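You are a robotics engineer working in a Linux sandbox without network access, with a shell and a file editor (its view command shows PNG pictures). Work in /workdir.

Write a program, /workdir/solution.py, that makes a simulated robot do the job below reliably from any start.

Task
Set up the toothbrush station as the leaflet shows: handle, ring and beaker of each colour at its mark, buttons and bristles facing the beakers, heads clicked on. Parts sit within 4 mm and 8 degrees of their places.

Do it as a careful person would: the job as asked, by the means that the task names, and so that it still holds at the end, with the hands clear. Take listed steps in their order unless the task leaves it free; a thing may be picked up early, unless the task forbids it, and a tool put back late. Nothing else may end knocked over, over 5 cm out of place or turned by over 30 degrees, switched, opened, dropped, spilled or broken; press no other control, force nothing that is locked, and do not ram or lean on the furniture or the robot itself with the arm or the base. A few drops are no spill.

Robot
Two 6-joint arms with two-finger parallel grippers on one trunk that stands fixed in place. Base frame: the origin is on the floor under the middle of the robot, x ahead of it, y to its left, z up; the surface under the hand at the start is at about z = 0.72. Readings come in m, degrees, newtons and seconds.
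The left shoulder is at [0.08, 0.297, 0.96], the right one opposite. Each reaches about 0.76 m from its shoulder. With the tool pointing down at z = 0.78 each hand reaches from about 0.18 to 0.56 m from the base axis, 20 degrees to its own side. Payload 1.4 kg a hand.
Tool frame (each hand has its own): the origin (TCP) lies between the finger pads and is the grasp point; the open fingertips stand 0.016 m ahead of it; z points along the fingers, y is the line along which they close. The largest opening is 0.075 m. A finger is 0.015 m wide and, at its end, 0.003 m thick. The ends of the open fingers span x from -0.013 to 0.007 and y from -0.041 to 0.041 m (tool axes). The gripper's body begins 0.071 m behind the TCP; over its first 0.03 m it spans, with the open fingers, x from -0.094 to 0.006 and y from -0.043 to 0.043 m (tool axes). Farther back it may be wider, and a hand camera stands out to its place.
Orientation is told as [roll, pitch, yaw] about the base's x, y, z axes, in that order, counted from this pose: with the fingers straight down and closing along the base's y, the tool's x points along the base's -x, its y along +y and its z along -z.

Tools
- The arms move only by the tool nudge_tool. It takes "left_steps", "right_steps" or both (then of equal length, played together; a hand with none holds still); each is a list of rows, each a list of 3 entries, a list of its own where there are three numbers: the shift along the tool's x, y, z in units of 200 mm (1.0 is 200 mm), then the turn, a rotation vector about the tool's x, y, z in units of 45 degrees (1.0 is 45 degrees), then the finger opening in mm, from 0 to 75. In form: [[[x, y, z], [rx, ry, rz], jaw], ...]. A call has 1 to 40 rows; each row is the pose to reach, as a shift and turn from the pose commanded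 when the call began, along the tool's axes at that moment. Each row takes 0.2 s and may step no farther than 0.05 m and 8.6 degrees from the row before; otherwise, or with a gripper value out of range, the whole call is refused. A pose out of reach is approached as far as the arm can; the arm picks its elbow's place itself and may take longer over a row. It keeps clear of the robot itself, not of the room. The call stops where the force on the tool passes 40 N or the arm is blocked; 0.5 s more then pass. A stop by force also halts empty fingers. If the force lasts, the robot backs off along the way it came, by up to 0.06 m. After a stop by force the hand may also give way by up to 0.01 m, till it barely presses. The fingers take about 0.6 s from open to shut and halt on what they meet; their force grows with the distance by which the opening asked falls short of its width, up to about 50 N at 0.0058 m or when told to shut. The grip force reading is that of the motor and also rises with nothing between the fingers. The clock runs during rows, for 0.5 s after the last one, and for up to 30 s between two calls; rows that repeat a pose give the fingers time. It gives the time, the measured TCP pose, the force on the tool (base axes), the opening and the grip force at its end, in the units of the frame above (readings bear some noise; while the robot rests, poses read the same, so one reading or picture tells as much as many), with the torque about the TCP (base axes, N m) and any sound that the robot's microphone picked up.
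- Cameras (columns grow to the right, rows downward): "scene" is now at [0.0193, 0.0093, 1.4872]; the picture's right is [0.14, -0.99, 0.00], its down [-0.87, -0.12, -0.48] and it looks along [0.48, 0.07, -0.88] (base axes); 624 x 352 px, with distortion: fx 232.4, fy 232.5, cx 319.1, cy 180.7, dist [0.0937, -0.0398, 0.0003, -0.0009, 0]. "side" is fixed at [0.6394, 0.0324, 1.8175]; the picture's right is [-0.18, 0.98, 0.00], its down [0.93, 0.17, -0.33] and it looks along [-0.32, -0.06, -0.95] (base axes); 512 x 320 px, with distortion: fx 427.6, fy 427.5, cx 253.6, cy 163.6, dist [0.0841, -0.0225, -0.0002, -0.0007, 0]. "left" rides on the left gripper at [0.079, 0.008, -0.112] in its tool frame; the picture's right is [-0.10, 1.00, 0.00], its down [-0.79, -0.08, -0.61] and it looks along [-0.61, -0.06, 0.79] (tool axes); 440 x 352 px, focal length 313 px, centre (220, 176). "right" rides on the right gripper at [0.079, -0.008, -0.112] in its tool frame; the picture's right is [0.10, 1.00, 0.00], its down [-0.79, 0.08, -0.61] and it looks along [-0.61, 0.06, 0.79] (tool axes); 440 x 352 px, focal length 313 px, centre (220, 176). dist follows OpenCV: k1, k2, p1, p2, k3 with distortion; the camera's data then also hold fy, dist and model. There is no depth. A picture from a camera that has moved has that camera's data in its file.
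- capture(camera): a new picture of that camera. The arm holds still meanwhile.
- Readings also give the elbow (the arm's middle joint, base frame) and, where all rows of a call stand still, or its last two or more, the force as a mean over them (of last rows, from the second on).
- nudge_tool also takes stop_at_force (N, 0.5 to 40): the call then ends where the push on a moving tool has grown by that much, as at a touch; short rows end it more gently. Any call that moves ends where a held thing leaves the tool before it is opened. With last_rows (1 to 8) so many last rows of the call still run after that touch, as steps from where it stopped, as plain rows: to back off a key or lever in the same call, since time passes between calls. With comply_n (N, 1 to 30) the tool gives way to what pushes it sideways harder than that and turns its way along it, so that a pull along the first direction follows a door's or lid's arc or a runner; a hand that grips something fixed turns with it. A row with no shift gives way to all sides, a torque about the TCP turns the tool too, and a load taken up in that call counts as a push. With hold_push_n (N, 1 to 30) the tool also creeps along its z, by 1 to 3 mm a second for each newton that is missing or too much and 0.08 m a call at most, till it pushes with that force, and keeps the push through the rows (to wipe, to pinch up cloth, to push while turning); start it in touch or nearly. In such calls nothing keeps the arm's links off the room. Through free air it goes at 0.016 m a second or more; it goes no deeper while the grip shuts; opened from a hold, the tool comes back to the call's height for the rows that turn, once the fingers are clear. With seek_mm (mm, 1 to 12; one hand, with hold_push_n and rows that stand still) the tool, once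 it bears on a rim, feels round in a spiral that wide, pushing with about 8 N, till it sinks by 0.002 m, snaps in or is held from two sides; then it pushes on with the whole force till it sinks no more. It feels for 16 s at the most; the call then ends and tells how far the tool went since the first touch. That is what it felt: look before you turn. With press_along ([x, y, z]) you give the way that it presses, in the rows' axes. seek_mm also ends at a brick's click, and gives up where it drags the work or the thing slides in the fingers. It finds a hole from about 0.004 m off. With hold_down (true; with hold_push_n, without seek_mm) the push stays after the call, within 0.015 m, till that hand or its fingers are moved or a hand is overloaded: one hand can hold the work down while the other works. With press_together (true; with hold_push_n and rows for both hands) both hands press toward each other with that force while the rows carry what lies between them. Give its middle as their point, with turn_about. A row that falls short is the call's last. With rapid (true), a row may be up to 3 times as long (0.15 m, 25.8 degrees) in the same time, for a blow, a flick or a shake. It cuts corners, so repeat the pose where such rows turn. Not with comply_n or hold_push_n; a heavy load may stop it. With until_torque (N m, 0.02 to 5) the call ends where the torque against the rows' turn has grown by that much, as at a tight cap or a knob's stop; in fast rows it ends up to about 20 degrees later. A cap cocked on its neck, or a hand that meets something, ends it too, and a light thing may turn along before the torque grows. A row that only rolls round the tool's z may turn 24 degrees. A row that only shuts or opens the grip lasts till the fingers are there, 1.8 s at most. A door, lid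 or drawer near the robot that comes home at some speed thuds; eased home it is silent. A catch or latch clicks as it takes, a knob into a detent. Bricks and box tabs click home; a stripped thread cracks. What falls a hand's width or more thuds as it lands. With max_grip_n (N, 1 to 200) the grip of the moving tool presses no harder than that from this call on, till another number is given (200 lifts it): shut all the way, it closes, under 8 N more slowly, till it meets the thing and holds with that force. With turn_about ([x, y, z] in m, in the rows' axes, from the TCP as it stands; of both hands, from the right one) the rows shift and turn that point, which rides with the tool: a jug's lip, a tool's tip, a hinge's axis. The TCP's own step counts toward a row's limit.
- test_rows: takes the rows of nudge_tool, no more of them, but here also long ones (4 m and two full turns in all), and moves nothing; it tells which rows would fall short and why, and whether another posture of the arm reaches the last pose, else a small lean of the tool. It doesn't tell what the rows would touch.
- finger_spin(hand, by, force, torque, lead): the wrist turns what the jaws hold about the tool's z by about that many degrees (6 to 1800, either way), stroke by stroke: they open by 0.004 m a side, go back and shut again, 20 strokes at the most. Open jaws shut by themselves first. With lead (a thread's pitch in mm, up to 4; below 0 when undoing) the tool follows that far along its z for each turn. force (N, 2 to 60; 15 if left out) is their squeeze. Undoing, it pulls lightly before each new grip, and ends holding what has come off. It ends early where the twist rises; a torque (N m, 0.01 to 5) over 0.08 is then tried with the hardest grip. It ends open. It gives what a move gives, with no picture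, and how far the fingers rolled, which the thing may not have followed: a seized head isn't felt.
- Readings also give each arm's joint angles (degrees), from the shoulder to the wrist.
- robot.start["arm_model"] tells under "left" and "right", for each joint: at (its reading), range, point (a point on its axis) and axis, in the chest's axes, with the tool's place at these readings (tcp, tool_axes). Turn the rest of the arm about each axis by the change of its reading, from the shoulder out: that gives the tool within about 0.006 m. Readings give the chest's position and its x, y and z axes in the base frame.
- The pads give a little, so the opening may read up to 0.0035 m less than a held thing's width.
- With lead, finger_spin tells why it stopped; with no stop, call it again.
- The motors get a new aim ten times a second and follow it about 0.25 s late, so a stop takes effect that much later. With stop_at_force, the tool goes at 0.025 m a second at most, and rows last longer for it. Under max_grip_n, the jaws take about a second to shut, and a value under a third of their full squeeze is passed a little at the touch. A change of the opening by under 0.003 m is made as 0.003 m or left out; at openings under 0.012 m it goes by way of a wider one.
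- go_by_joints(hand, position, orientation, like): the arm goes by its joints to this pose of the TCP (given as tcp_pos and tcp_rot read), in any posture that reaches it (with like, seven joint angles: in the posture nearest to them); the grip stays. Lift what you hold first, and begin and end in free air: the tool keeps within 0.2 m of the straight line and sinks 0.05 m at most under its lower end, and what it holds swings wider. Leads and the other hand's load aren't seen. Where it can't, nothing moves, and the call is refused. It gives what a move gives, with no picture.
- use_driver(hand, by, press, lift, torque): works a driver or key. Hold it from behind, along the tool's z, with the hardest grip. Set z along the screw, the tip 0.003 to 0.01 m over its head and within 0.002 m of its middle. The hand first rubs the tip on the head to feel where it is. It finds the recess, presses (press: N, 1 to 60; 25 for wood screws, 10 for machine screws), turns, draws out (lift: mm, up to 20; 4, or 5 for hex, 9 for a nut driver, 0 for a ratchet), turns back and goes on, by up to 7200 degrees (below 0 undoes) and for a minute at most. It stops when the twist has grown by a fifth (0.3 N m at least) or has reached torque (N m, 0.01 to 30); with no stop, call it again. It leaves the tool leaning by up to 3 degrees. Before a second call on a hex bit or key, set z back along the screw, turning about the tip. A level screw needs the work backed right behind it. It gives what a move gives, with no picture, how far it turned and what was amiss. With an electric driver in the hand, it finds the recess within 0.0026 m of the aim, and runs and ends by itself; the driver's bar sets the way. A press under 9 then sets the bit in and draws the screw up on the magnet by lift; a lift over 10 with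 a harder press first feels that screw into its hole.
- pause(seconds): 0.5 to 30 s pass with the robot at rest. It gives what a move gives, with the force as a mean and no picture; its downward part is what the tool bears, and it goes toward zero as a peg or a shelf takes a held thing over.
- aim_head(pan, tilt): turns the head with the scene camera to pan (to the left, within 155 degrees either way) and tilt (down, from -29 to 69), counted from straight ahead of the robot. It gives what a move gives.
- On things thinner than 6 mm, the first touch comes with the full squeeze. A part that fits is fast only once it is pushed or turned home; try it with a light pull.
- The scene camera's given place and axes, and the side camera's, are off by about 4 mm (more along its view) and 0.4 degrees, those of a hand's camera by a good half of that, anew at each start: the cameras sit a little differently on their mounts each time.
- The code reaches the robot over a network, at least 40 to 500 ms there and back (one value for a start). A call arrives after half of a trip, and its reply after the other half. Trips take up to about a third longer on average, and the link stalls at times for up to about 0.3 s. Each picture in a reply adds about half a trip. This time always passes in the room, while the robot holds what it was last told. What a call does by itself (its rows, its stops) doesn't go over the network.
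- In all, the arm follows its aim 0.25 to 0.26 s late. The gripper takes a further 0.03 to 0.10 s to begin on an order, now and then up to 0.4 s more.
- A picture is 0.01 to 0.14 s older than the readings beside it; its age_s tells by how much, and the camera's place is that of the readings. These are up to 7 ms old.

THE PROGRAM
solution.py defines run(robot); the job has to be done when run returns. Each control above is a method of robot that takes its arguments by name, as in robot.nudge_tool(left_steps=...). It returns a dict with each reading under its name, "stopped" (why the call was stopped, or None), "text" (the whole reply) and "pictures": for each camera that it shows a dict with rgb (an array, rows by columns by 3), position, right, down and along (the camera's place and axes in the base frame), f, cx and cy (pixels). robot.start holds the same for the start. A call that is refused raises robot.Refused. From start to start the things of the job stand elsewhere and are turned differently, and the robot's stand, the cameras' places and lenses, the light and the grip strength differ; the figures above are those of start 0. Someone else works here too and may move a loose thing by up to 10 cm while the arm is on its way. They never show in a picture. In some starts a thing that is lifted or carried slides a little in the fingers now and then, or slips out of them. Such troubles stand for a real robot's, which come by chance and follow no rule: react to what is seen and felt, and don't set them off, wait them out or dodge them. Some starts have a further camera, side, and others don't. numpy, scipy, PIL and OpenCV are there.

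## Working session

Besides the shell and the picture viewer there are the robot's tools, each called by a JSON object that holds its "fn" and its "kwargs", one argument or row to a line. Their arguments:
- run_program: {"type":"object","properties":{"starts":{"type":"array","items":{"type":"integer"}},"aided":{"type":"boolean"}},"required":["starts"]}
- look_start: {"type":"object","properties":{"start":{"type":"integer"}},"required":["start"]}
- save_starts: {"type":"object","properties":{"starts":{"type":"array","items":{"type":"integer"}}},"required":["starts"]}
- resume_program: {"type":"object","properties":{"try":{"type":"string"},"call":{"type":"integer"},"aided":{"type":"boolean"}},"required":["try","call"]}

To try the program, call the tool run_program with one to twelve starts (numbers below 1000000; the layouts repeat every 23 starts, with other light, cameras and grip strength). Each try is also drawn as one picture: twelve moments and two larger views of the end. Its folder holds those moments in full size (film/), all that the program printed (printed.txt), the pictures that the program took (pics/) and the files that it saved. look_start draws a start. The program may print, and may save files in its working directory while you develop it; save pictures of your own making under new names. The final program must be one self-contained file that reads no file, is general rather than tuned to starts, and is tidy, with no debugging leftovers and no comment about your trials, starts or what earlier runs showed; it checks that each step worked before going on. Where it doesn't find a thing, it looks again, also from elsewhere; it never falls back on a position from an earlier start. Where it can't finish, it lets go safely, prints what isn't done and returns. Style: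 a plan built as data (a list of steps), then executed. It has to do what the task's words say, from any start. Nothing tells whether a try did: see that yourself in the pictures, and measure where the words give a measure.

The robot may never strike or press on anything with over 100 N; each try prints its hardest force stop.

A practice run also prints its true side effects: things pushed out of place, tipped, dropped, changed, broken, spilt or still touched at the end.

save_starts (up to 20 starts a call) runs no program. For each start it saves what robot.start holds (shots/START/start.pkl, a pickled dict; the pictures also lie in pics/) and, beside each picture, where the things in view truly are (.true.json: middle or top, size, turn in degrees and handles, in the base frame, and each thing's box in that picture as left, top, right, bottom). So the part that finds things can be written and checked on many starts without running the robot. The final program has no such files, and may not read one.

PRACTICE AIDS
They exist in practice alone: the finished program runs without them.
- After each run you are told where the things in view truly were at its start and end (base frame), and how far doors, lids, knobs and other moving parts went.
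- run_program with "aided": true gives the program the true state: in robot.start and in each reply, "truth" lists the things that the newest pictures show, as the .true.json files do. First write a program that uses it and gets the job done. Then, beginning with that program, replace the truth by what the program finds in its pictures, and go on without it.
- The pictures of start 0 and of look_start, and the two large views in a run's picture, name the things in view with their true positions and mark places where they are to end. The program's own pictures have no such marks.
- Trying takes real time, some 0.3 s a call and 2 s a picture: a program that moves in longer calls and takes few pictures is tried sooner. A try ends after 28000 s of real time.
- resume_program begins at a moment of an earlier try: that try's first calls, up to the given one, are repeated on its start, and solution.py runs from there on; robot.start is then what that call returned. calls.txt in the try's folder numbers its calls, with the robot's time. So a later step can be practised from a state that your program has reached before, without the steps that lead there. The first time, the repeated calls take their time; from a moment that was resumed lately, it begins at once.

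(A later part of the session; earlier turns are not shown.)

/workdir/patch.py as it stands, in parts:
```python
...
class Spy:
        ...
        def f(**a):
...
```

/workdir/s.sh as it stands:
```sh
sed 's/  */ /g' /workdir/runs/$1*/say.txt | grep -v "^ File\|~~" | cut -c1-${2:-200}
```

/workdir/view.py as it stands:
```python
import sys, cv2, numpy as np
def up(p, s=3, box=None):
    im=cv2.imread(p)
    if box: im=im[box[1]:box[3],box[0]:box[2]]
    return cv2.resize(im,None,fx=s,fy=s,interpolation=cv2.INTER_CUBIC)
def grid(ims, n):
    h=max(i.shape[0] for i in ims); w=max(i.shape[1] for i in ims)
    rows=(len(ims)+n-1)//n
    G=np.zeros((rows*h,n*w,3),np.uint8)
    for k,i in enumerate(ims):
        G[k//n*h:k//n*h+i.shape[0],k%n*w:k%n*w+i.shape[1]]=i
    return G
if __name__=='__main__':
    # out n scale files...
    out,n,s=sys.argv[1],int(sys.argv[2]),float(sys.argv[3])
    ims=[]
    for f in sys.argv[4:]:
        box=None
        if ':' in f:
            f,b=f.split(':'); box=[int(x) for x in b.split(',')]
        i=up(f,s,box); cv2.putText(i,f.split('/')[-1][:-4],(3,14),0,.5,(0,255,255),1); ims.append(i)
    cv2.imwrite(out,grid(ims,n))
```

{"fn": "run_program", "kwargs": {
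  "starts": [0,14,20],
  "aided": true
}}

```text
start 0: the program crashed; ended at 469 s after 208 calls; force stops 0; side effects: none; picture: runs/020_start0/film.png
truly, at the start (base frame, m): toothbrush station base middle [0.414, 0.006, 0.737], turned -100.0 degrees; blue brush handle middle [0.47, 0.284, 0.796], turned -90.0 degrees; blue marker ring middle [0.336, 0.312, 0.729], turned 57.0 degrees; pink brush handle middle [0.47, 0.408, 0.796], turned -90.0 degrees; pink marker ring middle [0.29, 0.222, 0.729], turned -90.0 degrees; green brush handle middle [0.47, 0.222, 0.796], turned -90.0 degrees; green marker ring middle [0.309, 0.471, 0.724], turned -50.0 degrees; yellow brush handle middle [0.47, 0.346, 0.796], turned -90.0 degrees; yellow marker ring middle [0.325, 0.268, 0.729], turned 18.0 degrees; blue rinsing beaker middle [0.385, -0.37, 0.764], turned -90.0 degrees; pink rinsing beaker middle [0.29, -0.26, 0.764], turned -90.0 degrees; green rinsing beaker middle [0.385, -0.26, 0.764], turned -90.0 degrees; yellow rinsing beaker middle [0.29, -0.37, 0.764], turned -90.0 degrees; mint toothpaste dispenser middle [0.478, -0.39, 0.779], turned -90.0 degrees; sand timer middle [0.429, -0.201, 0.766], turned -154.0 degrees; orange toothpaste dispenser middle [0.478, -0.24, 0.779], turned -90.0 degrees
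truly, at the end (base frame, m): toothbrush station base middle [0.414, 0.006, 0.737], turned -100.0 degrees; blue brush handle middle [0.47, 0.284, 0.796], turned -90.0 degrees; blue marker ring middle [0.336, 0.312, 0.729], turned 57.0 degrees; pink brush handle middle [0.46, 0.035, 0.802], turned -100.0 degrees; pink marker ring middle [0.459, 0.034, 0.85], turned -42.0 degrees; green brush handle middle [0.47, 0.222, 0.796], turned -90.0 degrees; green marker ring middle [0.309, 0.471, 0.724], turned -50.0 degrees; yellow brush handle middle [0.47, 0.346, 0.796], turned -90.0 degrees; yellow marker ring middle [0.325, 0.268, 0.729], turned 18.0 degrees; blue rinsing beaker middle [0.385, -0.37, 0.764], turned -90.0 degrees; pink rinsing beaker middle [0.394, 0.047, 0.769], turned -37.0 degrees; green rinsing beaker middle [0.385, -0.26, 0.764], turned -90.0 degrees; yellow rinsing beaker middle [0.29, -0.37, 0.764], turned -90.0 degrees; mint toothpaste dispenser middle [0.464, 0.066, 0.805], turned -97.0 degrees; sand timer middle [0.429, -0.201, 0.766], turned -154.0 degrees; orange toothpaste dispenser middle [0.478, -0.24, 0.779], turned -90.0 degrees
! the mint dispenser does not go in
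! the sand timer is no longer where it was
Traceback (most recent call last):
  File "solution.py", line 1561, in run
    if CELL: LOG['bare'] = CELL[0].bare
                           ^^^^^^^^^^^^
AttributeError: 'Cell' object has no attribute 'bare'. Did you mean: 'base'?

start 14: the program crashed; ended at 357 s after 152 calls; force stops 0; side effects: none; picture: runs/020_start14/film.png
truly, at the start (base frame, m): toothbrush station base middle [0.402, 0.055, 0.737], turned -83.0 degrees; blue brush handle middle [0.47, 0.334, 0.796], turned -90.0 degrees; pink brush handle middle [0.47, 0.458, 0.796], turned -90.0 degrees; green brush handle middle [0.47, 0.272, 0.796], turned -90.0 degrees; green marker ring middle [0.331, 0.482, 0.729], turned -29.0 degrees; yellow brush handle middle [0.47, 0.396, 0.796], turned -90.0 degrees; blue rinsing beaker middle [0.385, -0.32, 0.764], turned -90.0 degrees; pink rinsing beaker middle [0.29, -0.21, 0.764], turned -90.0 degrees; green rinsing beaker middle [0.385, -0.21, 0.764], turned -90.0 degrees; yellow rinsing beaker middle [0.29, -0.32, 0.764], turned -90.0 degrees; mint toothpaste dispenser middle [0.478, -0.34, 0.779], turned -90.0 degrees; sand timer middle [0.437, -0.152, 0.766], turned 4.0 degrees; orange toothpaste dispenser middle [0.478, -0.19, 0.779], turned -90.0 degrees; brush head middle [0.373, 0.458, 0.76], turned -90.0 degrees; brush head middle [0.373, 0.396, 0.76], turned -90.0 degrees; brush head middle [0.373, 0.334, 0.76], turned -90.0 degrees
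truly, at the end (base frame, m): toothbrush station base middle [0.402, 0.055, 0.737], turned -83.0 degrees; blue brush handle middle [0.47, 0.334, 0.796], turned -90.0 degrees; blue marker ring middle [0.312, 0.399, 0.729], turned -176.0 degrees; pink brush handle middle [0.437, 0.096, 0.801], turned -83.0 degrees; green brush handle middle [0.47, 0.272, 0.796], turned -90.0 degrees; green marker ring middle [0.331, 0.482, 0.729], turned -29.0 degrees; yellow brush handle middle [0.47, 0.396, 0.796], turned -90.0 degrees; yellow marker ring middle [0.28, 0.347, 0.729], turned -170.0 degrees; blue rinsing beaker middle [0.385, -0.32, 0.764], turned -90.0 degrees; pink rinsing beaker middle [0.37, 0.088, 0.769], turned -158.0 degrees; green rinsing beaker middle [0.385, -0.21, 0.764], turned -90.0 degrees; yellow rinsing beaker middle [0.29, -0.32, 0.764], turned -90.0 degrees; mint toothpaste dispenser middle [0.478, -0.34, 0.779], turned -90.0 degrees; sand timer middle [0.437, -0.152, 0.766], turned 4.0 degrees; orange toothpaste dispenser middle [0.478, -0.19, 0.779], turned -90.0 degrees; brush head middle [0.373, 0.458, 0.76], turned -90.0 degrees
! the mint dispenser is no longer where it was
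! the sand timer is no longer where it was
Traceback (most recent call last):
  File "solution.py", line 1561, in run
    if CELL: LOG['bare'] = CELL[0].bare
                           ^^^^^^^^^^^^
AttributeError: 'Cell' object has no attribute 'bare'. Did you mean: 'base'?

start 20: the program crashed; ended at 494 s after 179 calls; force stops 0; side effects: none; picture: runs/020_start20/film.png
truly, at the start (base frame, m): toothbrush station base middle [0.466, 0.01, 0.737], turned -97.0 degrees; blue brush handle middle [0.57, 0.284, 0.796], turned -90.0 degrees; blue marker ring middle [0.355, 0.36, 0.729], turned -81.0 degrees; pink brush handle middle [0.57, 0.408, 0.796], turned -90.0 degrees; pink marker ring middle [0.389, 0.239, 0.729], turned -111.0 degrees; green brush handle middle [0.57, 0.222, 0.796], turned -90.0 degrees; green marker ring middle [0.41, 0.375, 0.729], turned -76.0 degrees; yellow brush handle middle [0.57, 0.346, 0.796], turned -90.0 degrees; yellow marker ring middle [0.423, 0.3, 0.729], turned 156.0 degrees; blue rinsing beaker middle [0.485, -0.37, 0.764], turned -90.0 degrees; pink rinsing beaker middle [0.39, -0.26, 0.764], turned -90.0 degrees; green rinsing beaker middle [0.485, -0.26, 0.764], turned -90.0 degrees; yellow rinsing beaker middle [0.39, -0.37, 0.764], turned -90.0 degrees; mint toothpaste dispenser middle [0.578, -0.39, 0.779], turned -90.0 degrees; sand timer middle [0.578, -0.315, 0.766], turned -90.0 degrees; orange toothpaste dispenser middle [0.578, -0.24, 0.779], turned -90.0 degrees
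truly, at the end (base frame, m): toothbrush station base middle [0.466, 0.01, 0.737], turned -97.0 degrees; blue brush handle middle [0.57, 0.284, 0.796], turned -90.0 degrees; blue marker ring middle [0.355, 0.36, 0.729], turned -81.0 degrees; pink brush handle middle [0.51, 0.039, 0.802], turned -97.0 degrees; pink marker ring middle [0.51, 0.037, 0.85], turned -34.0 degrees; green brush handle middle [0.57, 0.222, 0.796], turned -90.0 degrees; green marker ring middle [0.41, 0.375, 0.729], turned -76.0 degrees; yellow brush handle middle [0.57, 0.346, 0.796], turned -90.0 degrees; yellow marker ring middle [0.423, 0.3, 0.729], turned 156.0 degrees; blue rinsing beaker middle [0.485, -0.37, 0.764], turned -90.0 degrees; pink rinsing beaker middle [0.39, -0.26, 0.764], turned -90.0 degrees; green rinsing beaker middle [0.485, -0.26, 0.764], turned -90.0 degrees; yellow rinsing beaker middle [0.39, -0.37, 0.764], turned -90.0 degrees; mint toothpaste dispenser middle [0.515, 0.072, 0.805], turned -68.0 degrees; sand timer middle [0.578, -0.315, 0.766], turned -90.0 degrees; orange toothpaste dispenser middle [0.578, -0.24, 0.779], turned -90.0 degrees
! the mint dispenser does not go in
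Traceback (most recent call last):
  File "solution.py", line 1557, in run
    try: _run(robot)
         ~~~~^^^^^^^
  File "solution.py", line 1493, in run
    pick(cell, arm, part); place(cell, arm, part)
    ~~~~^^^^^^^^^^^^^^^^^
  File "solution.py", line 1382, in pick
    if not cell.look(arm, part)[part]:
           ~~~~~~~~~~~~~~~~~~~~^^^^^^
KeyError: <<run_path>.Part object at 0x7f7d52a78050>

Traceback (most recent call last):
  File "solution.py", line 1561, in run
    if CELL: LOG['bare'] = CELL[0].bare
                           ^^^^^^^^^^^^
AttributeError: 'Cell' object has no attribute 'bare'. Did you mean: 'base'?
```

```bash
cd /workdir; sh s.sh 020_start0 230 | sed -n '/== pink handle/,$p'
```

```text
== pink handle
 grasp 72 34 90.0 0.0
 #30 v11 L: pink handle n147 0.89 x1 d1.6
 #33 v12 L: pink handle n199 0.88 x4 d1.6
 miss [0.5 0.3 0.1]
 width 23.400000000000002 23.799999999823825
 vantage 72.0 260.0 20.0 0.0
 #39 v13 L: base n485 0.97 x7 d3.2; pink handle n207 0.69 x2/n214 0.82 x1 d1.8
 #42 v14 R: base n636 0.99 x1 d1.5; pink handle n64 0.98 x6 d1.1
 #43 v15 L: base n469 0.98 x4 d1.1; pink handle n212 0.78 x1/n189 0.78 x1 d0.8
 hover [-1.5 -5.1 26.6] doubt [0.2 0.1 0.6 0.1 0.2 0.1]
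 #45 v16 R: base n639 1.00 x0 d0.1; pink handle n67 0.88 x1 d0.2
 above [ 0.6 -0.3 26.4] rot [ 0. -0. 0.1]
 peck [0 0] -> [ 2.8 4.7 23.5] [ 0. -0.1 2.6]
 #49 v17 R: base n638 1.00 x0 d0.1; pink handle n67 0.91 x2 d0.6
 above [ 0.1 -0. 26.4] rot [ 0.1 -0.3 0.2]
 peck [0 0] -> [-0.2 -0.1 16.5] [-0.4 -0.6 -0.5]
 down [-0.2 -0.1 0.2] [-0.3 0.1 -0.3]
 push 2 [-1.1 0.1 0. ] [-0. 0.2 0. ] [ 1.2 -0.4 1.6]
 eased [-0.2 0.2 0.3] [ 0.5 -0.1 -0.8]
 #56 v18 R: base n629 1.00 x0 d0.2; pink handle n99 0.85 x0/n103 0.79 x0 d0.1
 #57 v19 L: base n474 1.00 x2 d1.1; pink handle n149 0.91 x3 d1.1
 left [0.3 0.3 0.2] rot [ 0.1 -0. 1.4]
== pink ring
 grasp 2.4 20 0.0 90.0
 #59 v20 L: base n208 0.72 x1/n198 0.66 x1 d3.8; pink ring n36 0.97 x0 d1.0
 #62 v21 L: base n120 0.66 x0/n85 0.46 x13 d27.8; pink ring n43 1.00 x0 d0.1
 miss [ 0.6 -0.4 0.2]
 width 17.9 18.90849999981893
 vantage 72.0 260.0 12.0 0.0
 #68 v22 L: base n443 1.00 x0 d0.5; pink ring n25 0.96 x1 d1.3; pink handle n72 0.97 x0 d0.1
 #71 v23 R: base n137 0.94 x2 d1.5; pink ring n14 0.79 x1/n14 0.79 x0 d1.2; pink handle n77 0.86 x0 d0.1
 #72 v24 L: base n206 1.00 x1 d0.8; pink ring n39 0.90 x0 d0.1; pink handle n105 0.88 x1 d0.3
 hover [ 2.2 -0.6 30. ] doubt [1. 1. 7.3 0.3 0.2 0.3]
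 #74 v25 R: base n133 0.98 x0 d0.3; pink ring n12 0.75 x1/n13 0.92 x0 d0.7; pink handle n79 0.82 x0/n78 0.79 x0 d0.2
 above [ 0.2 0.5 28.3] rot [ 0.1 -0.2 93.3]
 peck [0 0] -> [-0.4 -0.5 16.3] [-0.5 0.2 -0.4]
 down [0. 1.2 1.2] [ 0.3 -0.2 1.4]
 push 2 [-0.4 0.9 0.8] [ 0.3 -0.3 93.3] [-1.6 0.1 1.6]
 eased [-0.4 0.5 1.1] [-0.9 0. -0.5]
 #82 v26 R: base n129 0.98 x0 d0.2; pink ring n12 1.00 x1 d1.4; pink handle n69 0.84 x0/n65 0.88 x0 d0.4
 #83 v27 L: base n306 1.00 x1 d0.9; pink ring n14 0.86 x1 d0.4; pink handle n91 0.91 x0 d0.1
 left [-0.5 0.3 -0.2] rot [ 0.2 -0.1 92.5]
== pink head
 grasp 13 36 100.0 0.0
 #85 v28 L: pink head n96 0.95 x1 d0.7
 #88 v29 L: pink head n122 0.79 x1/n58 0.34 x17 d22.5
 miss [-0.4 0.4 0.6]
 width 13.100000000000001 14.20640448295228
 vantage 88.0 260.0 12.0 0.0
 #93 v30 L: base n144 1.00 x0 d0.4; pink head MISS n64 0.54 x36/n65 0.49 x7 d10.2; pink handle n90 0.90 x0 d0.1
 #96 v31 R: base n139 1.00 x1 d0.8; pink head MISS n20 0.50 x23/n16 0.75 x12 d13.1; pink handle n55 0.93 x0 d0.2
 #97 v32 L: pink head MISS n60 0.40 x32/n74 0.51 x10 d12.3; pink handle n67 0.84 x1/n65 0.86 x1 d1.0
 hover [ 0.1 -0.1 22.9] doubt [1.5 1.5 3.1 1.3 1.5 0.8]
 #99 v33 R: base n137 1.00 x0 d0.2; pink handle n55 0.93 x0 d0.2
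 above [ 0.8 0.3 19.9] rot [-0. 0. -0.3]
 peck [0 0] -> [ 2.8 5.7 17.6] [1.1 0.2 1.8]
 #103 v34 R: base n136 1.00 x0 d0.1; pink handle n55 0.80 x0/n56 0.89 x1 d1.1
 above [ 0.1 0.4 20.5] rot [ 0.1 -0. 0.1]
 peck [0 0] -> [ 1. 1.2 12.3] [0.7 0. 0.8]
 down [ 2.6 5.9 11.2] [-1.3 0. 3.7]
 push 5 [-0.1 2.1 3.8] [ 1. 0.1 -0. ] [0.2 0.3 6.2]
 push 9 [-1.1 0.3 1.3] [0.4 0.2 0.1] [-1.2 0.6 9. ]
 #108 SOUND ['heard: snap']
 push 13 [-1.8 -2.2 -3.8] [-0.3 0.4 0. ] [ 0.1 0.6 12. ]
 push 17 [-1.8 -2.4 -4.6] [-0.5 0.5 -0.1] [-0.1 0.4 15.9]
 push 21 [-1.9 -3.3 -5.6] [-0.6 0.8 0.1] [-0.9 0.5 18.3]
 push 25 [-3.3 -4.6 -8.3] [-1.2 1. 0.2] [-1.2 1.8 22.5]
 push 29 [ -4.6 -6.5 -12.8] [-1.6 1.2 0.2] [ 0.5 -0.5 25.3]
 #113 STOPPED stopped in row 11 (left hand): the arm was blocked; the commanded pose is now the measured one
 push 33 [-1.2 3.7 -1.7] [1.4 0.3 0.7] [-0.8 1. 3.5]
 eased [-0.8 0.1 -2.1] [-0.7 0.5 1.8]
 #117 v35 R: base n137 1.00 x0 d0.1; pink head n62 0.66 x7/n50 0.56 x9 d2.3; pink handle n50 0.88 x0 d0.2
 #118 v36 L: base n235 1.00 x1 d0.7; pink head MISS n53 0.60 x13/n63 0.71 x9 d5.5; pink handle n95 0.95 x0 d0.1
 left [-2.5 -0.5 -6.7] rot [-2.1 0.1 0.7]
== mint dispenser
 grasp 97 56 50.0 30.0
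 #120 v37 R: mint dispenser n105 0.92 x3 d1.9
 #123 v38 R: mint dispenser n132 0.75 x1/n128 0.75 x0 d3.8
 miss [-0.1 -0.7 0.1]
 width 23.7 21.69501999982171
 vantage -104.0 350.0 28.0 18.0
 #130 v39 R: mint dispenser n144 0.84 x22/n147 0.84 x1 d5.9
 #133 v40 L: base n226 0.83 x1/n226 0.83 x1 d1.2; mint dispenser n59 0.85 x3/n60 0.86 x1 d7.6
 #134 v41 R: mint dispenser n145 0.92 x0 d0.2
 hover [ 1.2 -2.9 25.6] doubt [0.3 0.3 6. 0.8 0.5 0.5]
 #136 v42 L: base n220 0.85 x0 d0.1; mint dispenser n65 0.85 x1/n62 0.94 x1 d7.2
 above [-1. 0. 26.4] rot [-0.1 0. 27.4]
 peck [0 0] -> [-2.2 3.2 24.2] [-1.2 -1.4 1.1]
 #140 v43 L: base n216 0.84 x0/n216 0.83 x0 d0.2; mint dispenser n64 0.75 x3/n62 0.87 x1 d6.7
 above [ 1.8 -1. 25.8] rot [-0.2 -0.3 31.6]
 peck [0 0] -> [-1.8 2.2 23.3] [-1.2 -1.3 0.6]
 #144 v44 L: base n221 0.85 x0 d0.1; mint dispenser n65 0.86 x3 d1.2
 above [ 1.2 -0.5 28.3] rot [-0.2 0.2 32. ]
 peck [1 0] -> [-2.3 4.5 23.7] [-0.5 -0.2 2.4]
 #148 v45 L: base n214 0.81 x0/n215 0.80 x0 d0.2; mint dispenser n66 0.94 x4 d1.3
 above [-1.2 -0.4 27.9] rot [-0.1 0.1 31.3]
 peck [-1 0] -> [-2.7 3.3 23. ] [-1.2 -2.5 0.6]
 #152 v46 L: base n216 0.85 x0/n215 0.85 x0 d0.3; mint dispenser n69 0.80 x1/n68 0.91 x1 d2.2
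 above [ 0.2 1.8 26.1] rot [ 0. -0.1 31.6]
 peck [0 1] -> [-2.1 2.3 22.6] [-0.6 -1.3 1.4]
 #156 v47 L: base n225 0.81 x0/n225 0.80 x0 d0.2; mint dispenser n63 0.90 x5 d1.6
 above [-0.8 -1.3 27.6] rot [-0. 0.4 31.7]
 peck [ 0 -1] -> [-1.8 0.2 22.8] [-1.1 -0.2 1. ]
 #160 v48 L: base n221 0.86 x1 d0.3; mint dispenser n65 0.92 x1 d0.3
 above [ 0.9 0.9 26.5] rot [-0. -0.1 31.4]
 peck [1.3 1.3] -> [-1.5 3.1 22.8] [-1.3 -1.9 0.4]
 #164 v49 L: base n219 0.79 x0/n220 0.79 x0 d0.2; mint dispenser n61 0.88 x5 d1.4
 above [-0.1 -1.4 26.4] rot [-0.1 -0.1 31.1]
 peck [-1.3 -1.3] -> [-3.9 1.8 22.9] [-3.6 -4.5 1.3]
 #168 v50 L: base n223 0.84 x0/n223 0.84 x0 d0.4; mint dispenser n66 0.80 x2/n63 0.90 x0 d1.5
 above [ 1.7 -1.6 27.1] rot [ 0.1 0.2 30.6]
 peck [ 1.3 -1.3] -> [-1.8 0.9 22.8] [-0.3 -0.6 1.8]
 #171 v51 L: base n205 0.82 x0/n203 0.82 x0 d0.2; mint dispenser n68 0.90 x2 d0.5
 above [-0.9 0.7 27.6] rot [ 0.1 -0.1 31.8]
 peck [-1.3 1.3] -> [-3.6 4.1 23.5] [-0.1 -0.1 0.3]
! the mint dispenser does not go in
== sand timer
 grasp 72 56 60.0 110.0
 #177 v52 R: sand timer n57 0.77 x1/n56 0.91 x8 d3.3
 #180 v53 R: sand timer MISS n65 0.41 x2/n66 0.68 x3 d10.0
! the sand timer is no longer where it was
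== pink beaker
 grasp 58 32 30.0 60.0
 #183 v54 R: pink beaker n149 0.87 x2 d1.7
 #186 v55 R: pink beaker n186 0.87 x1 d0.7
 miss [0.1 0.4 0.4]
 width 52.0 52.495559804824126
 vantage -80.0 260.0 20.0 0.0
 #192 v56 R: base n586 0.93 x1 d0.8; pink beaker n175 0.76 x0/n174 0.78 x0 d0.7
 #195 v57 L: base n347 0.64 x0/n288 0.48 x17 d21.2; pink beaker n87 0.76 x0/n86 0.77 x1 d3.0
 #196 v58 R: base n630 0.96 x2 d0.8; pink beaker MISS n174 0.55 x2/n170 0.55 x1 d3.5
 hover [ 0.4 -0.9 9. ] doubt [0.2 0.2 2. 0.2 0.2 0.1]
 #198 v59 L: base n350 0.69 x0/n289 0.33 x5 d18.4; pink beaker n86 0.76 x1/n86 0.78 x1 d3.7
 above [0.3 0.4 9.2] rot [-0.1 -0.2 60.9]
 peck [0 0] -> [-1.3 1.2 0.8] [ 0.9 0.2 -0.7]
 down [-1.3 1.1 0.9] [-0.6 0.2 0. ]
 push 2 [-0.2 0.2 0.5] [ 0. 0.1 60.9] [-0.3 -1.3 1.2]
 eased [-0.2 0.7 1. ] [-1.1 -0.5 0.1]
 #205 v60 L: base n323 0.66 x0/n290 0.33 x5 d18.6; pink beaker n75 0.91 x1 d1.3
 #206 v61 R: base n647 0.96 x2 d1.0; pink beaker n110 0.92 x9 d1.5
 left [-0.5 0.6 0.7] rot [-0. 0.2 57.6]
```

```bash
cd /workdir; sed -i "s/LOG\['bare'\] = CELL\[0\].bare/LOG['room'] = CELL[0].room/" patch.py; ls runs/020_start0/pics | head -5; cat > raw.py <<'E'
import sys,glob,cv2,numpy as np
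from view import grid as tiles
run,cols,s=sys.argv[1],int(sys.argv[2]),float(sys.argv[3]); fs=sorted(glob.glob(f'/workdir/runs/{run}*/pics/*.png')); fs=[f for f in fs if not f.split('/')[-1].startswith('000')]; ims=[]
for a in sys.argv[4:]:
    k,*b=map(int,a.split(':')); im=cv2.imread(fs[k])
    if 'scene' not in fs[k]: im=im[::-1,::-1]
    if b: im=im[b[1]:b[3],b[0]:b[2]]
    im=cv2.resize(im,None,fx=s,fy=s,interpolation=cv2.INTER_CUBIC); cv2.putText(im,str(k),(3,14),0,.5,(0,255,255),1); ims.append(im)
cv2.imwrite('/workdir/v/a.png',tiles(ims,cols))
E
rm -f v/a.png; python3 raw.py 020_start0 3 1 29 30 31 35 39 42 51 52 53
```

```text
000_left.json
000_left.png
000_right.json
000_right.png
000_scene.json
```

View /workdir/v/a.png

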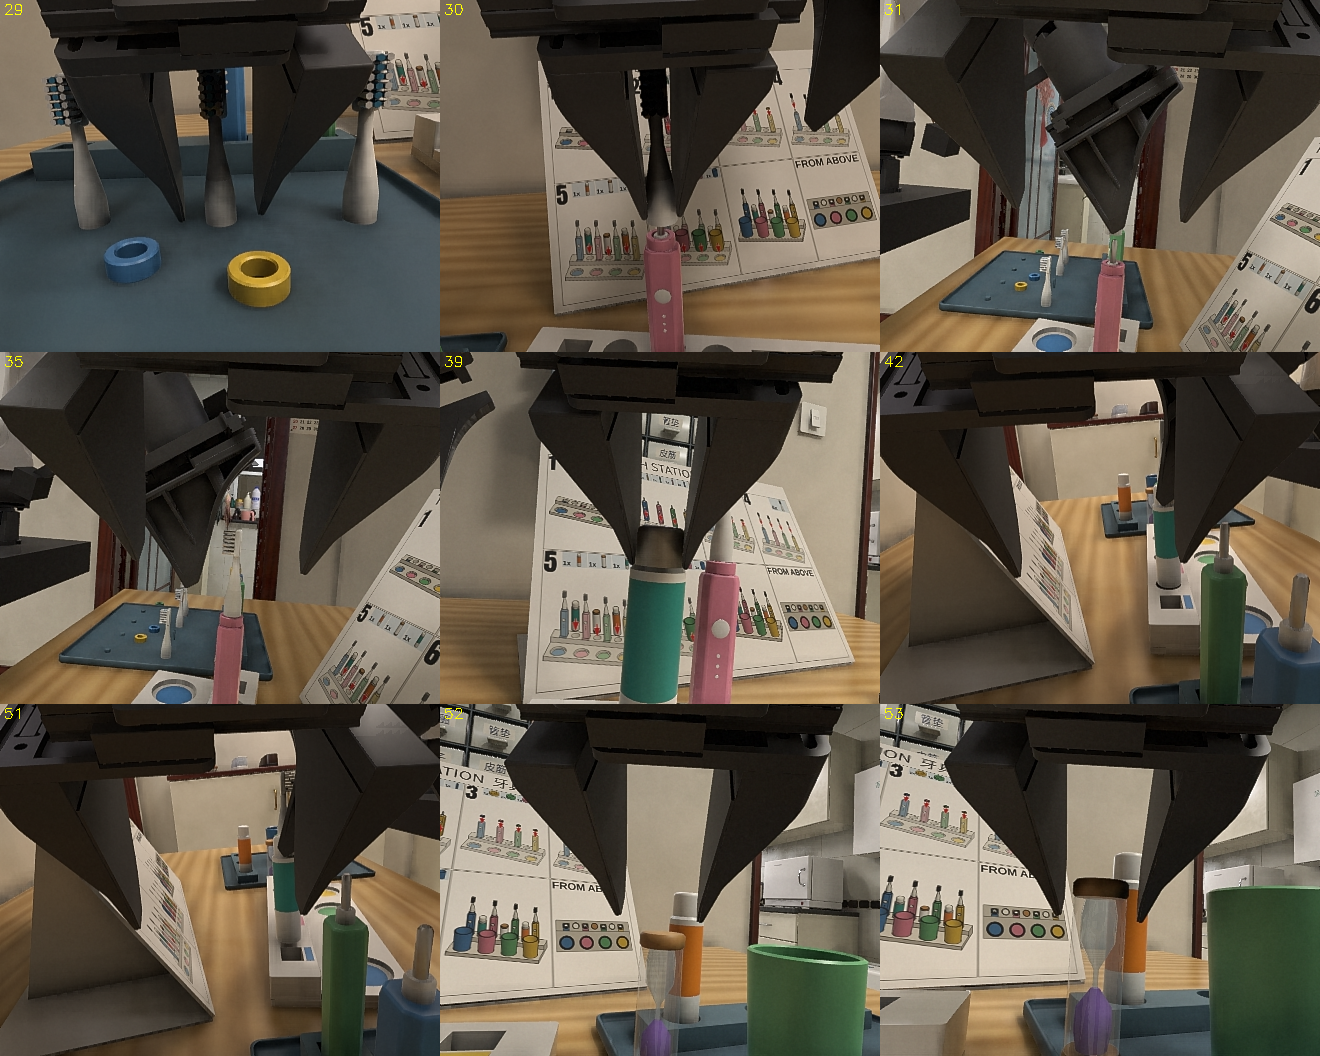

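```bash
cd /workdir; sh s.sh 020_start14 200 | sed -n '/^True\|^False/p;/== pink handle/,$p' | grep -v "vantage\|miss\|eased\|down" | cut -c1-170 | head -80; sh s.sh 020_start20 200 | grep -E "^True|^False|peck|above|push|left|width|==|SOUND|head" | cut -c1-150| head -60
```

```text
True []
True []
== pink handle
 grasp 72 34 90.0 0.0
 #30 v11 L: pink handle n144 0.90 x5 d1.1
 #33 v12 L: pink handle n197 0.93 x4 d1.1
 width 23.400000000000002 23.799999999823825
 #39 v13 L: base n468 0.98 x2 d1.7; pink handle n179 0.78 x4/n175 0.71 x1 d2.6
 #42 v14 R: base n640 1.00 x1 d1.6; pink handle n66 1.00 x6 d1.6
 #43 v15 L: base n433 1.00 x4 d1.2; pink handle n182 0.84 x1/n177 0.75 x1 d1.1
 hover [-3.7 -3. 29. ] doubt [0.2 0.1 0.4 0.1 0.2 0.1]
 #45 v16 R: base n640 1.00 x0 d0.2; pink handle n68 0.97 x0 d0.2
 above [ 0.3 -1.4 27.2] rot [-0.3 -0.1 -0. ]
 peck [0 0] -> [-0. 0.3 15.2] [ 0.4 0.3 -0.6]
 push 2 [-1. 0.4 0.1] [ 0. -0.1 0.2] [0.5 0.1 1.3]
 #53 v17 R: base n633 1.00 x0 d0.2; pink handle n94 0.88 x3 d1.9
 #54 v18 L: base n450 1.00 x3 d1.5; pink handle n151 0.83 x2/n151 0.85 x1 d1.2
 left [-0.1 0.7 0.3] rot [ 0.5 -0. -1.5]
== pink ring
 grasp 2.4 20 10.0 80.0
 #56 v19 L: base n171 0.75 x2/n128 0.50 x7 d20.5; pink ring n36 1.00 x0 d0.6
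 #59 v20 L: pink ring n44 1.00 x0 d0.5
 width 18.0 18.90849999981893
 #65 v21 L: base n454 1.00 x1 d0.7; pink ring n24 0.96 x0 d0.2; pink handle n69 0.96 x0 d0.1
 #68 v22 R: base n124 0.94 x2 d1.8; pink ring n13 1.00 x2 d1.7; pink handle n82 0.80 x1/n77 0.82 x1 d0.7
 #69 v23 L: base n180 1.00 x1 d0.5; pink ring n36 0.97 x1 d0.2; pink handle n101 0.75 x1/n104 0.78 x1 d2.2
 hover [-0.7 -0.3 33.4] doubt [1. 0.9 9.4 0.3 0.2 0.2]
 #71 v24 R: base n121 1.00 x0 d0.2; pink ring n13 1.00 x0 d0.2; pink handle n83 0.80 x0/n78 0.82 x0 d0.5
 above [-0.7 -0.4 27.8] rot [ 0.1 -0.1 75.6]
 peck [0 0] -> [ 0.6 0.5 17.9] [0.3 0.9 0.5]
 push 2 [ 0.2 1.1 -0.1] [-0.2 0. 75.6] [-0.9 0.4 1.5]
 #79 v25 R: base n120 1.00 x0 d0.2; pink handle n68 0.84 x0/n64 0.83 x0 d0.6
 #80 v26 L: base n298 1.00 x1 d0.9; pink ring n14 1.00 x1 d1.1; pink handle n93 0.88 x0 d0.1
 left [ 0.4 0.5 -0.4] rot [ 0.1 -0.2 75.7]
== pink head
 grasp 13 36 90.0 0.0
 #82 v27 L: pink head n101 0.87 x2 d1.2
 #85 v28 L: pink head n118 0.85 x3 d0.9
 width 13.299999999999999 14.20640448295228
 #91 v29 L: base n198 1.00 x0 d0.5; pink head MISS n64 0.59 x15/n69 0.62 x2 d2.9; pink handle n89 0.94 x0 d0.2
 #94 v30 R: base n115 1.00 x0 d0.2; pink head n13 0.62 x0/n18 0.77 x5 d11.1; pink handle n66 0.83 x0/n67 0.84 x0 d0.3
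 #95 v31 L: pink head MISS n68 0.51 x4/n67 0.52 x4 d5.2; pink handle n63 0.86 x1 d0.7
 hover [-0.4 -0.4 13.2] doubt [2.6 4.4 5. 3.3 0.7 0.9]
 #97 v32 R: base n115 1.00 x0 d0.1; pink head n20 0.70 x0/n22 0.85 x2 d6.4; pink handle n66 0.85 x0/n67 0.82 x0 d0.5
 above [ 0. 0.6 20.6] rot [-0.1 0. 0. ]
 peck [0 0] -> [ 0.4 1. 10.4] [-1.4 1.1 -0.8]
 push 5 [-1. -3.1 -6.2] [-0.8 -0. -0.2] [ 1.7 -0.3 3.8]
 push 9 [ -1.6 -6.9 -12.8] [-2. 0. -0.3] [0.2 0.7 4.5]
 push 13 [ -1.5 -7.5 -14.4] [-2.2 0. -0.2] [0. 0.6 8.5]
 push 17 [ -1.7 -8.6 -16.3] [-2.5 -0.1 -0.3] [ 0.2 0.1 11.9]
 #105 SOUND ['heard: snap']
 push 21 [ -2. -10. -20.4] [-3. -0.1 -0.4] [ 2.6 0.7 14. ]
 push 25 [ -3.2 -11.1 -21.9] [-3.3 0. -0.2] [ 2.1 -0.3 16.7]
 push 29 [ -4.4 -12.3 -24.1] [-3.7 0.4 -0. ] [ 1.8 0. 20.3]
 push 33 [ -5.2 -13.9 -27.3] [-4.2 0.2 -0. ] [ 1.6 1.4 23.2]
 #112 v33 R: base n114 1.00 x0 d0.2; pink head n42 0.67 x4/n44 0.65 x3 d1.5; pink handle n62 0.79 x0/n58 0.81 x1 d0.3
 #113 v34 L: pink head n46 0.62 x7/n48 0.58 x7 d10.9; pink handle n78 0.92 x1 d1.1
 left [ -9. 2.7 -24.7] rot [-3.5 1. -1. ]
== mint dispenser
 grasp 97 56 60.0 10.0
 #115 v35 R: mint dispenser n106 0.98 x1 d1.0
 #118 v36 R: mint dispenser MISS n136 0.52 x7/n148 0.73 x1 d4.7
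! the mint dispenser is no longer where it was
== sand timer
 grasp 72 56 70.0 100.0
 #121 v37 R: base n111 0.86 x1 d1.4; sand timer n54 0.83 x1/n57 0.88 x10 d3.6
 #124 v38 R: sand timer MISS n68 0.50 x5/n62 0.62 x3 d9.0
! the sand timer is no longer where it was
== pink beaker
 grasp 58 32 160.0 -70.0
 #127 v39 R: base n246 0.96 x0 d0.6; pink beaker n129 0.89 x1 d1.0
 #130 v40 R: base n108 0.96 x1 d0.7; pink beaker n138 0.89 x0 d0.2
 width 52.6 52.495559804824126
 #136 v41 R: base n563 0.94 x0 d0.6; pink beaker n171 0.76 x1/n171 0.77 x0 d0.5
 #139 v42 L: base n401 0.92 x1 d0.7; pink beaker n90 0.80 x2/n90 0.82 x1 d2.5
 #140 v43 R: base n605 0.97 x2 d0.8; pink beaker MISS n170 0.52 x0/n172 0.48 x0 d1.6
 hover [ 0.4 -1.7 9.8] doubt [0.2 0.2 1.5 0.2 0.1 0.1]
 #142 v44 L: base n406 0.92 x0 d0.1; pink beaker n90 0.81 x0/n90 0.81 x1 d3.2
 above [ 0.4 -0.3 9.1] rot [ -0. -0.1 -74.1]
 peck [0 0] -> [-0.7 1.2 0.5] [0.1 1.7 1. ]
 found blue head [473.2 285.4 724.7] -91 
 found pink head [473.8 223.2 724.4] -89 
 found green head [472.8 347.5 724.4] -90 
 found yellow head [473. 410.1 723.5] -90 
True []
False ['sand timer']
== pink handle
 width 23.400000000000002 23.799999999823825
 above [ 0.6 -0.3 25.3] rot [-0.2 0.1 -0. ]
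 peck [0 0] -> [ 1.7 4.2 24. ] [ 1.1 -1.1 0.5]
 above [-0.3 -0.6 27.7] rot [0. 0.1 0.9]
 peck [0 0] -> [-0. 0.2 20.9] [-1.4 0. 0.2]
 above [ 0.7 0.3 27.5] rot [0.1 0.1 0.7]
 peck [1 0] -> [ 0.9 0.1 16.7] [ 1.2 -1.2 -0.3]
 push 2 [ 0.4 -0.2 -0.1] [ 0.1 -0.1 -0.1] [ 1.8 -1.4 2. ]
 left [0.1 0.2 0.2] rot [ 0.2 -0. 2.2]
== pink ring
 width 17.0 18.90849999981893
 above [ 0.5 0.4 29.3] rot [ 0.3 -0.2 93.1]
 peck [0 0] -> [ 0.4 -1.2 15.1] [-0.9 0.8 0.5]
 push 2 [ 0.4 -0.4 -0.4] [ 0.1 0.1 93. ] [-4.7 3.5 1.3]
 left [ 0.1 0.7 -0.2] rot [ 0.2 -0.1 93.6]
== pink head
 #89 v30 L: base n274 0.78 x0/n245 0.54 x1 d7.6; pink head n97 0.82 x1/n100 0.88 x0 d0.8
 #92 v31 L: base n217 0.67 x2/n153 0.69 x3 d12.5; pink head n118 0.91 x1 d0.3
 width 13.4 14.20640448295228
 #98 v32 L: base n192 1.00 x1 d0.8; pink head MISS n66 0.42 x21/n55 0.45 x6 d4.4; pink handle n89 1.00 x0 d0.1
 #102 v34 L: pink head MISS n58 0.40 x22/n68 0.57 x5 d6.3; pink handle n67 1.00 x1 d0.6
 #104 v35 R: base n149 1.00 x1 d0.2; pink head MISS n12 0.58 x0/n18 0.64 x19 d15.6; pink handle n63 0.89 x0 d0.1
 above [-0.3 0.4 20.5] rot [-0.1 -0.1 0. ]
 peck [0 0] -> [ 0.9 1.2 12.2] [-0.5 0.4 0.8]
 push 5 [ 0.4 -0.4 2.5] [ 0.1 -0. -0. ] [-1.8 0.3 6. ]
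 push 9 [-0.9 -1.2 0.3] [ 0. -0. -0.] [ 0.9 -1.3 9.9]
 push 13 [-0.5 -3.9 -2.4] [-0.4 0.1 -0.2] [-1.3 0.2 11.3]
 #111 SOUND ['heard: snap']
 push 17 [-1.4 -4.6 -7.2] [-1.3 0.4 -0.2] [ 0.7 -0.9 14.3]
 #112 STOPPED stopped in row 12 (left hand): the arm was blocked (hand on something outside); the commanded pose is now the measured one
 push 21 [ 0.4 2.1 -1.2] [0.5 0.1 0.5] [0.5 0.3 2.1]
 #113 STOPPED stopped in row 40 (left hand): the arm was blocked (hand on something outside); the commanded pose is now the measured one
 push 25 [ 0.1 -0.9 -1.2] [ 0.6 -0.5 -0.1] [ 0.9 -0.4 0. ]
 #114 STOPPED stopped in row 40 (left hand): the arm was blocked (hand on something outside); the commanded pose is now the measured one
 push 29 [-0.3 -1.6 -0.9] [ 1. -1.1 0.1] [ 1.7 -1.2 -0.1]
 #115 STOPPED stopped in row 40 (left hand): the arm was blocked (hand on something outside); the commanded pose is now the measured one
 push 33 [-2.1 -3.6 -1.1] [ 0.4 -1.5 0.2] [-0.2 -0.1 1.3]
 #119 v36 R: base n147 0.99 x1 d0.4; pink head n74 0.96 x5 d3.4; pink handle n56 0.86 x0 d0.3
 #120 v37 L: base n248 1.00 x1 d0.8; pink head n98 0.81 x3/n62 0.65 x25 d7.5; pink handle n93 0.99 x0 d0.2
 left [ 0.1 -0.7 -0.4] rot [-1.5 0.2 -0. ]
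== mint dispenser
 width 24.0 21.69501999982171
 above [ 1.2 0.8 25.8] rot [-0.1 -0.1 15.1]
 peck [0 0] -> [-2.1 2.5 23.6] [0.6 1.1 0.7]
 above [ 0.6 0.2 26.4] rot [ 0.1 0. 11.1]
 peck [0 0] -> [-2.4 2.8 24.2] [-0.9 -0.2 1.6]
 above [-0.2 0.4 28.7] rot [ 0.3 0.3 10.1]
 peck [1 0] -> [-1.3 3.1 24. ] [-0.5 0.4 2. ]
 above [-2.3 -0.8 27.8] rot [-0.1 0.1 9.1]
 peck [-1 0] -> [-3.6 3.8 24.1] [-1. -1.7 0.2]
 above [-0.5 -0.1 25.5] rot [-0. 0.1 9. ]
 peck [0 1] -> [-2.6 4.7 24.5] [-0.4 -0.4 0.6]
 above [-0. -0.6 27.4] rot [ 0.1 -0.1 9.3]
```

```bash
cd /workdir; rm -f v/a.png; python3 raw.py 020_start0 6 3 30:180:60:250:300 32:180:60:250:300 31:200:130:270:352 38:185:140:255:352 53:185:140:255:352 52:185:140:255:352
```

```text
(no output)
```

View /workdir/v/a.png

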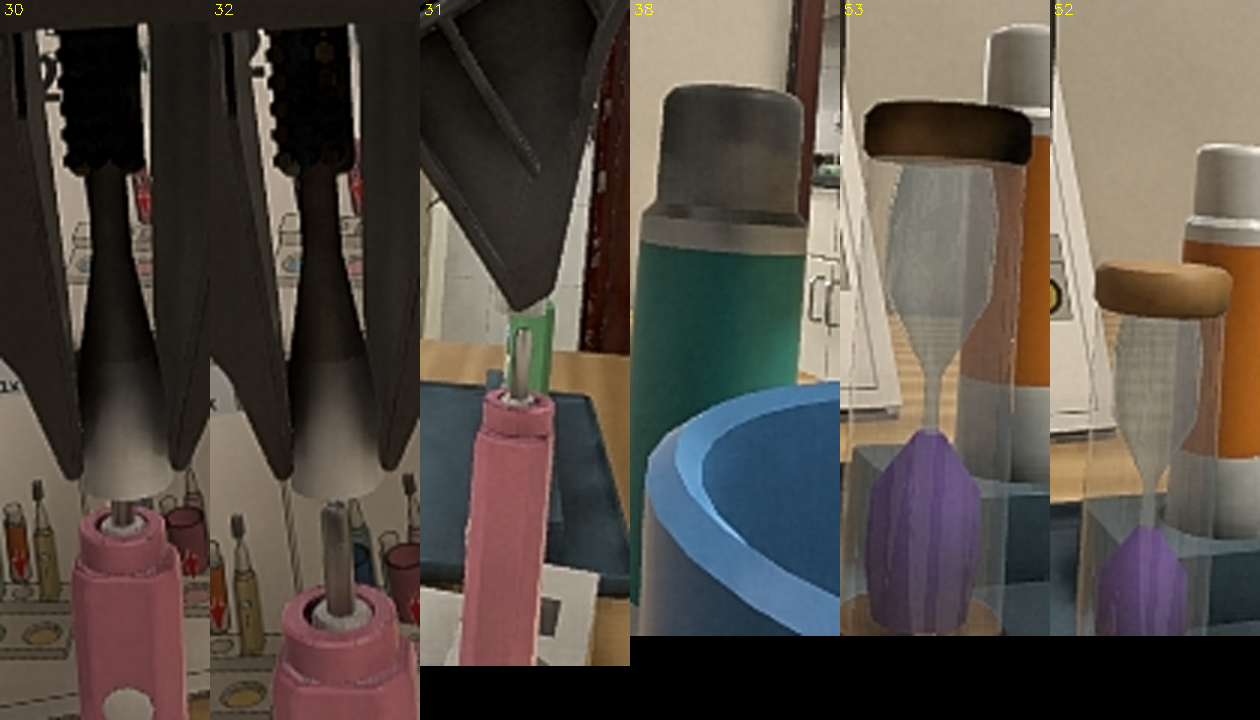

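```bash
cd /workdir; sh s.sh 020_start20 200 | sed -n '/^True/,/^False/p' | cut -c1-160; rm -f v/a.png; python3 raw.py 020_start20 3 1 7 8 9 10 11 12
```

```text
True []
 vantage 0.0 340.0 55.0 0.0
 #21 v7 R: base MISS n207 0.48 x2/n212 0.49 x6 d12.3
 found orange dispenser [ 583.2 -239.7 723.6] -90 err [ 5.2 0.3 -1.4]
 found blue beaker [ 486.7 -370.7 727.2] -97 err [ 1.7 -0.7 2.2]
 found pink beaker [ 390.9 -261.3 727.6] -90 err [ 0.9 -1.3 2.6]
 found green beaker [ 485.9 -260.6 726.1] -86 err [ 0.9 -0.6 1.1]
 found yellow beaker [ 394.8 -371.6 722.9] -115 err [ 4.8 -1.6 -2.1]
 vantage 0.0 340.0 55.0 0.0
 #23 v8 R: base n223 0.92 x2 d4.5; orange dispenser n37 0.92 x1 d2.0; blue beaker n30 0.90 x0 d0.4; pink beaker n72 0.99 x1 d0.8; green beaker n45 0.80 x0/n44 0
 found mint dispenser [ 578.1 -389.2 725.9] -88 err [0.1 0.8 0.9]
 vantage 0.0 340.0 45.0 0.0
 #25 v9 R: mint dispenser n71 0.94 x7 d5.1; orange dispenser n69 0.94 x1 d1.5; blue beaker n67 1.00 x0 d0.4; green beaker n74 0.99 x1 d0.6
 vantage -16.0 340.0 55.0 0.0
 #27 v10 R: mint dispenser n51 0.96 x0 d0.8; blue beaker n56 0.77 x0/n54 0.83 x1 d1.9; pink beaker n89 0.93 x0 d0.3; green beaker n36 0.89 x0 d0.3; yellow beake
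 vantage 16.0 340.0 55.0 0.0
 #29 v11 R: base n335 0.88 x0 d0.4; mint dispenser n34 0.94 x0 d0.5; orange dispenser n29 0.93 x0 d0.2; blue beaker n61 0.85 x1 d0.4; pink beaker n74 0.91 x1 d0
False ['sand timer']
```

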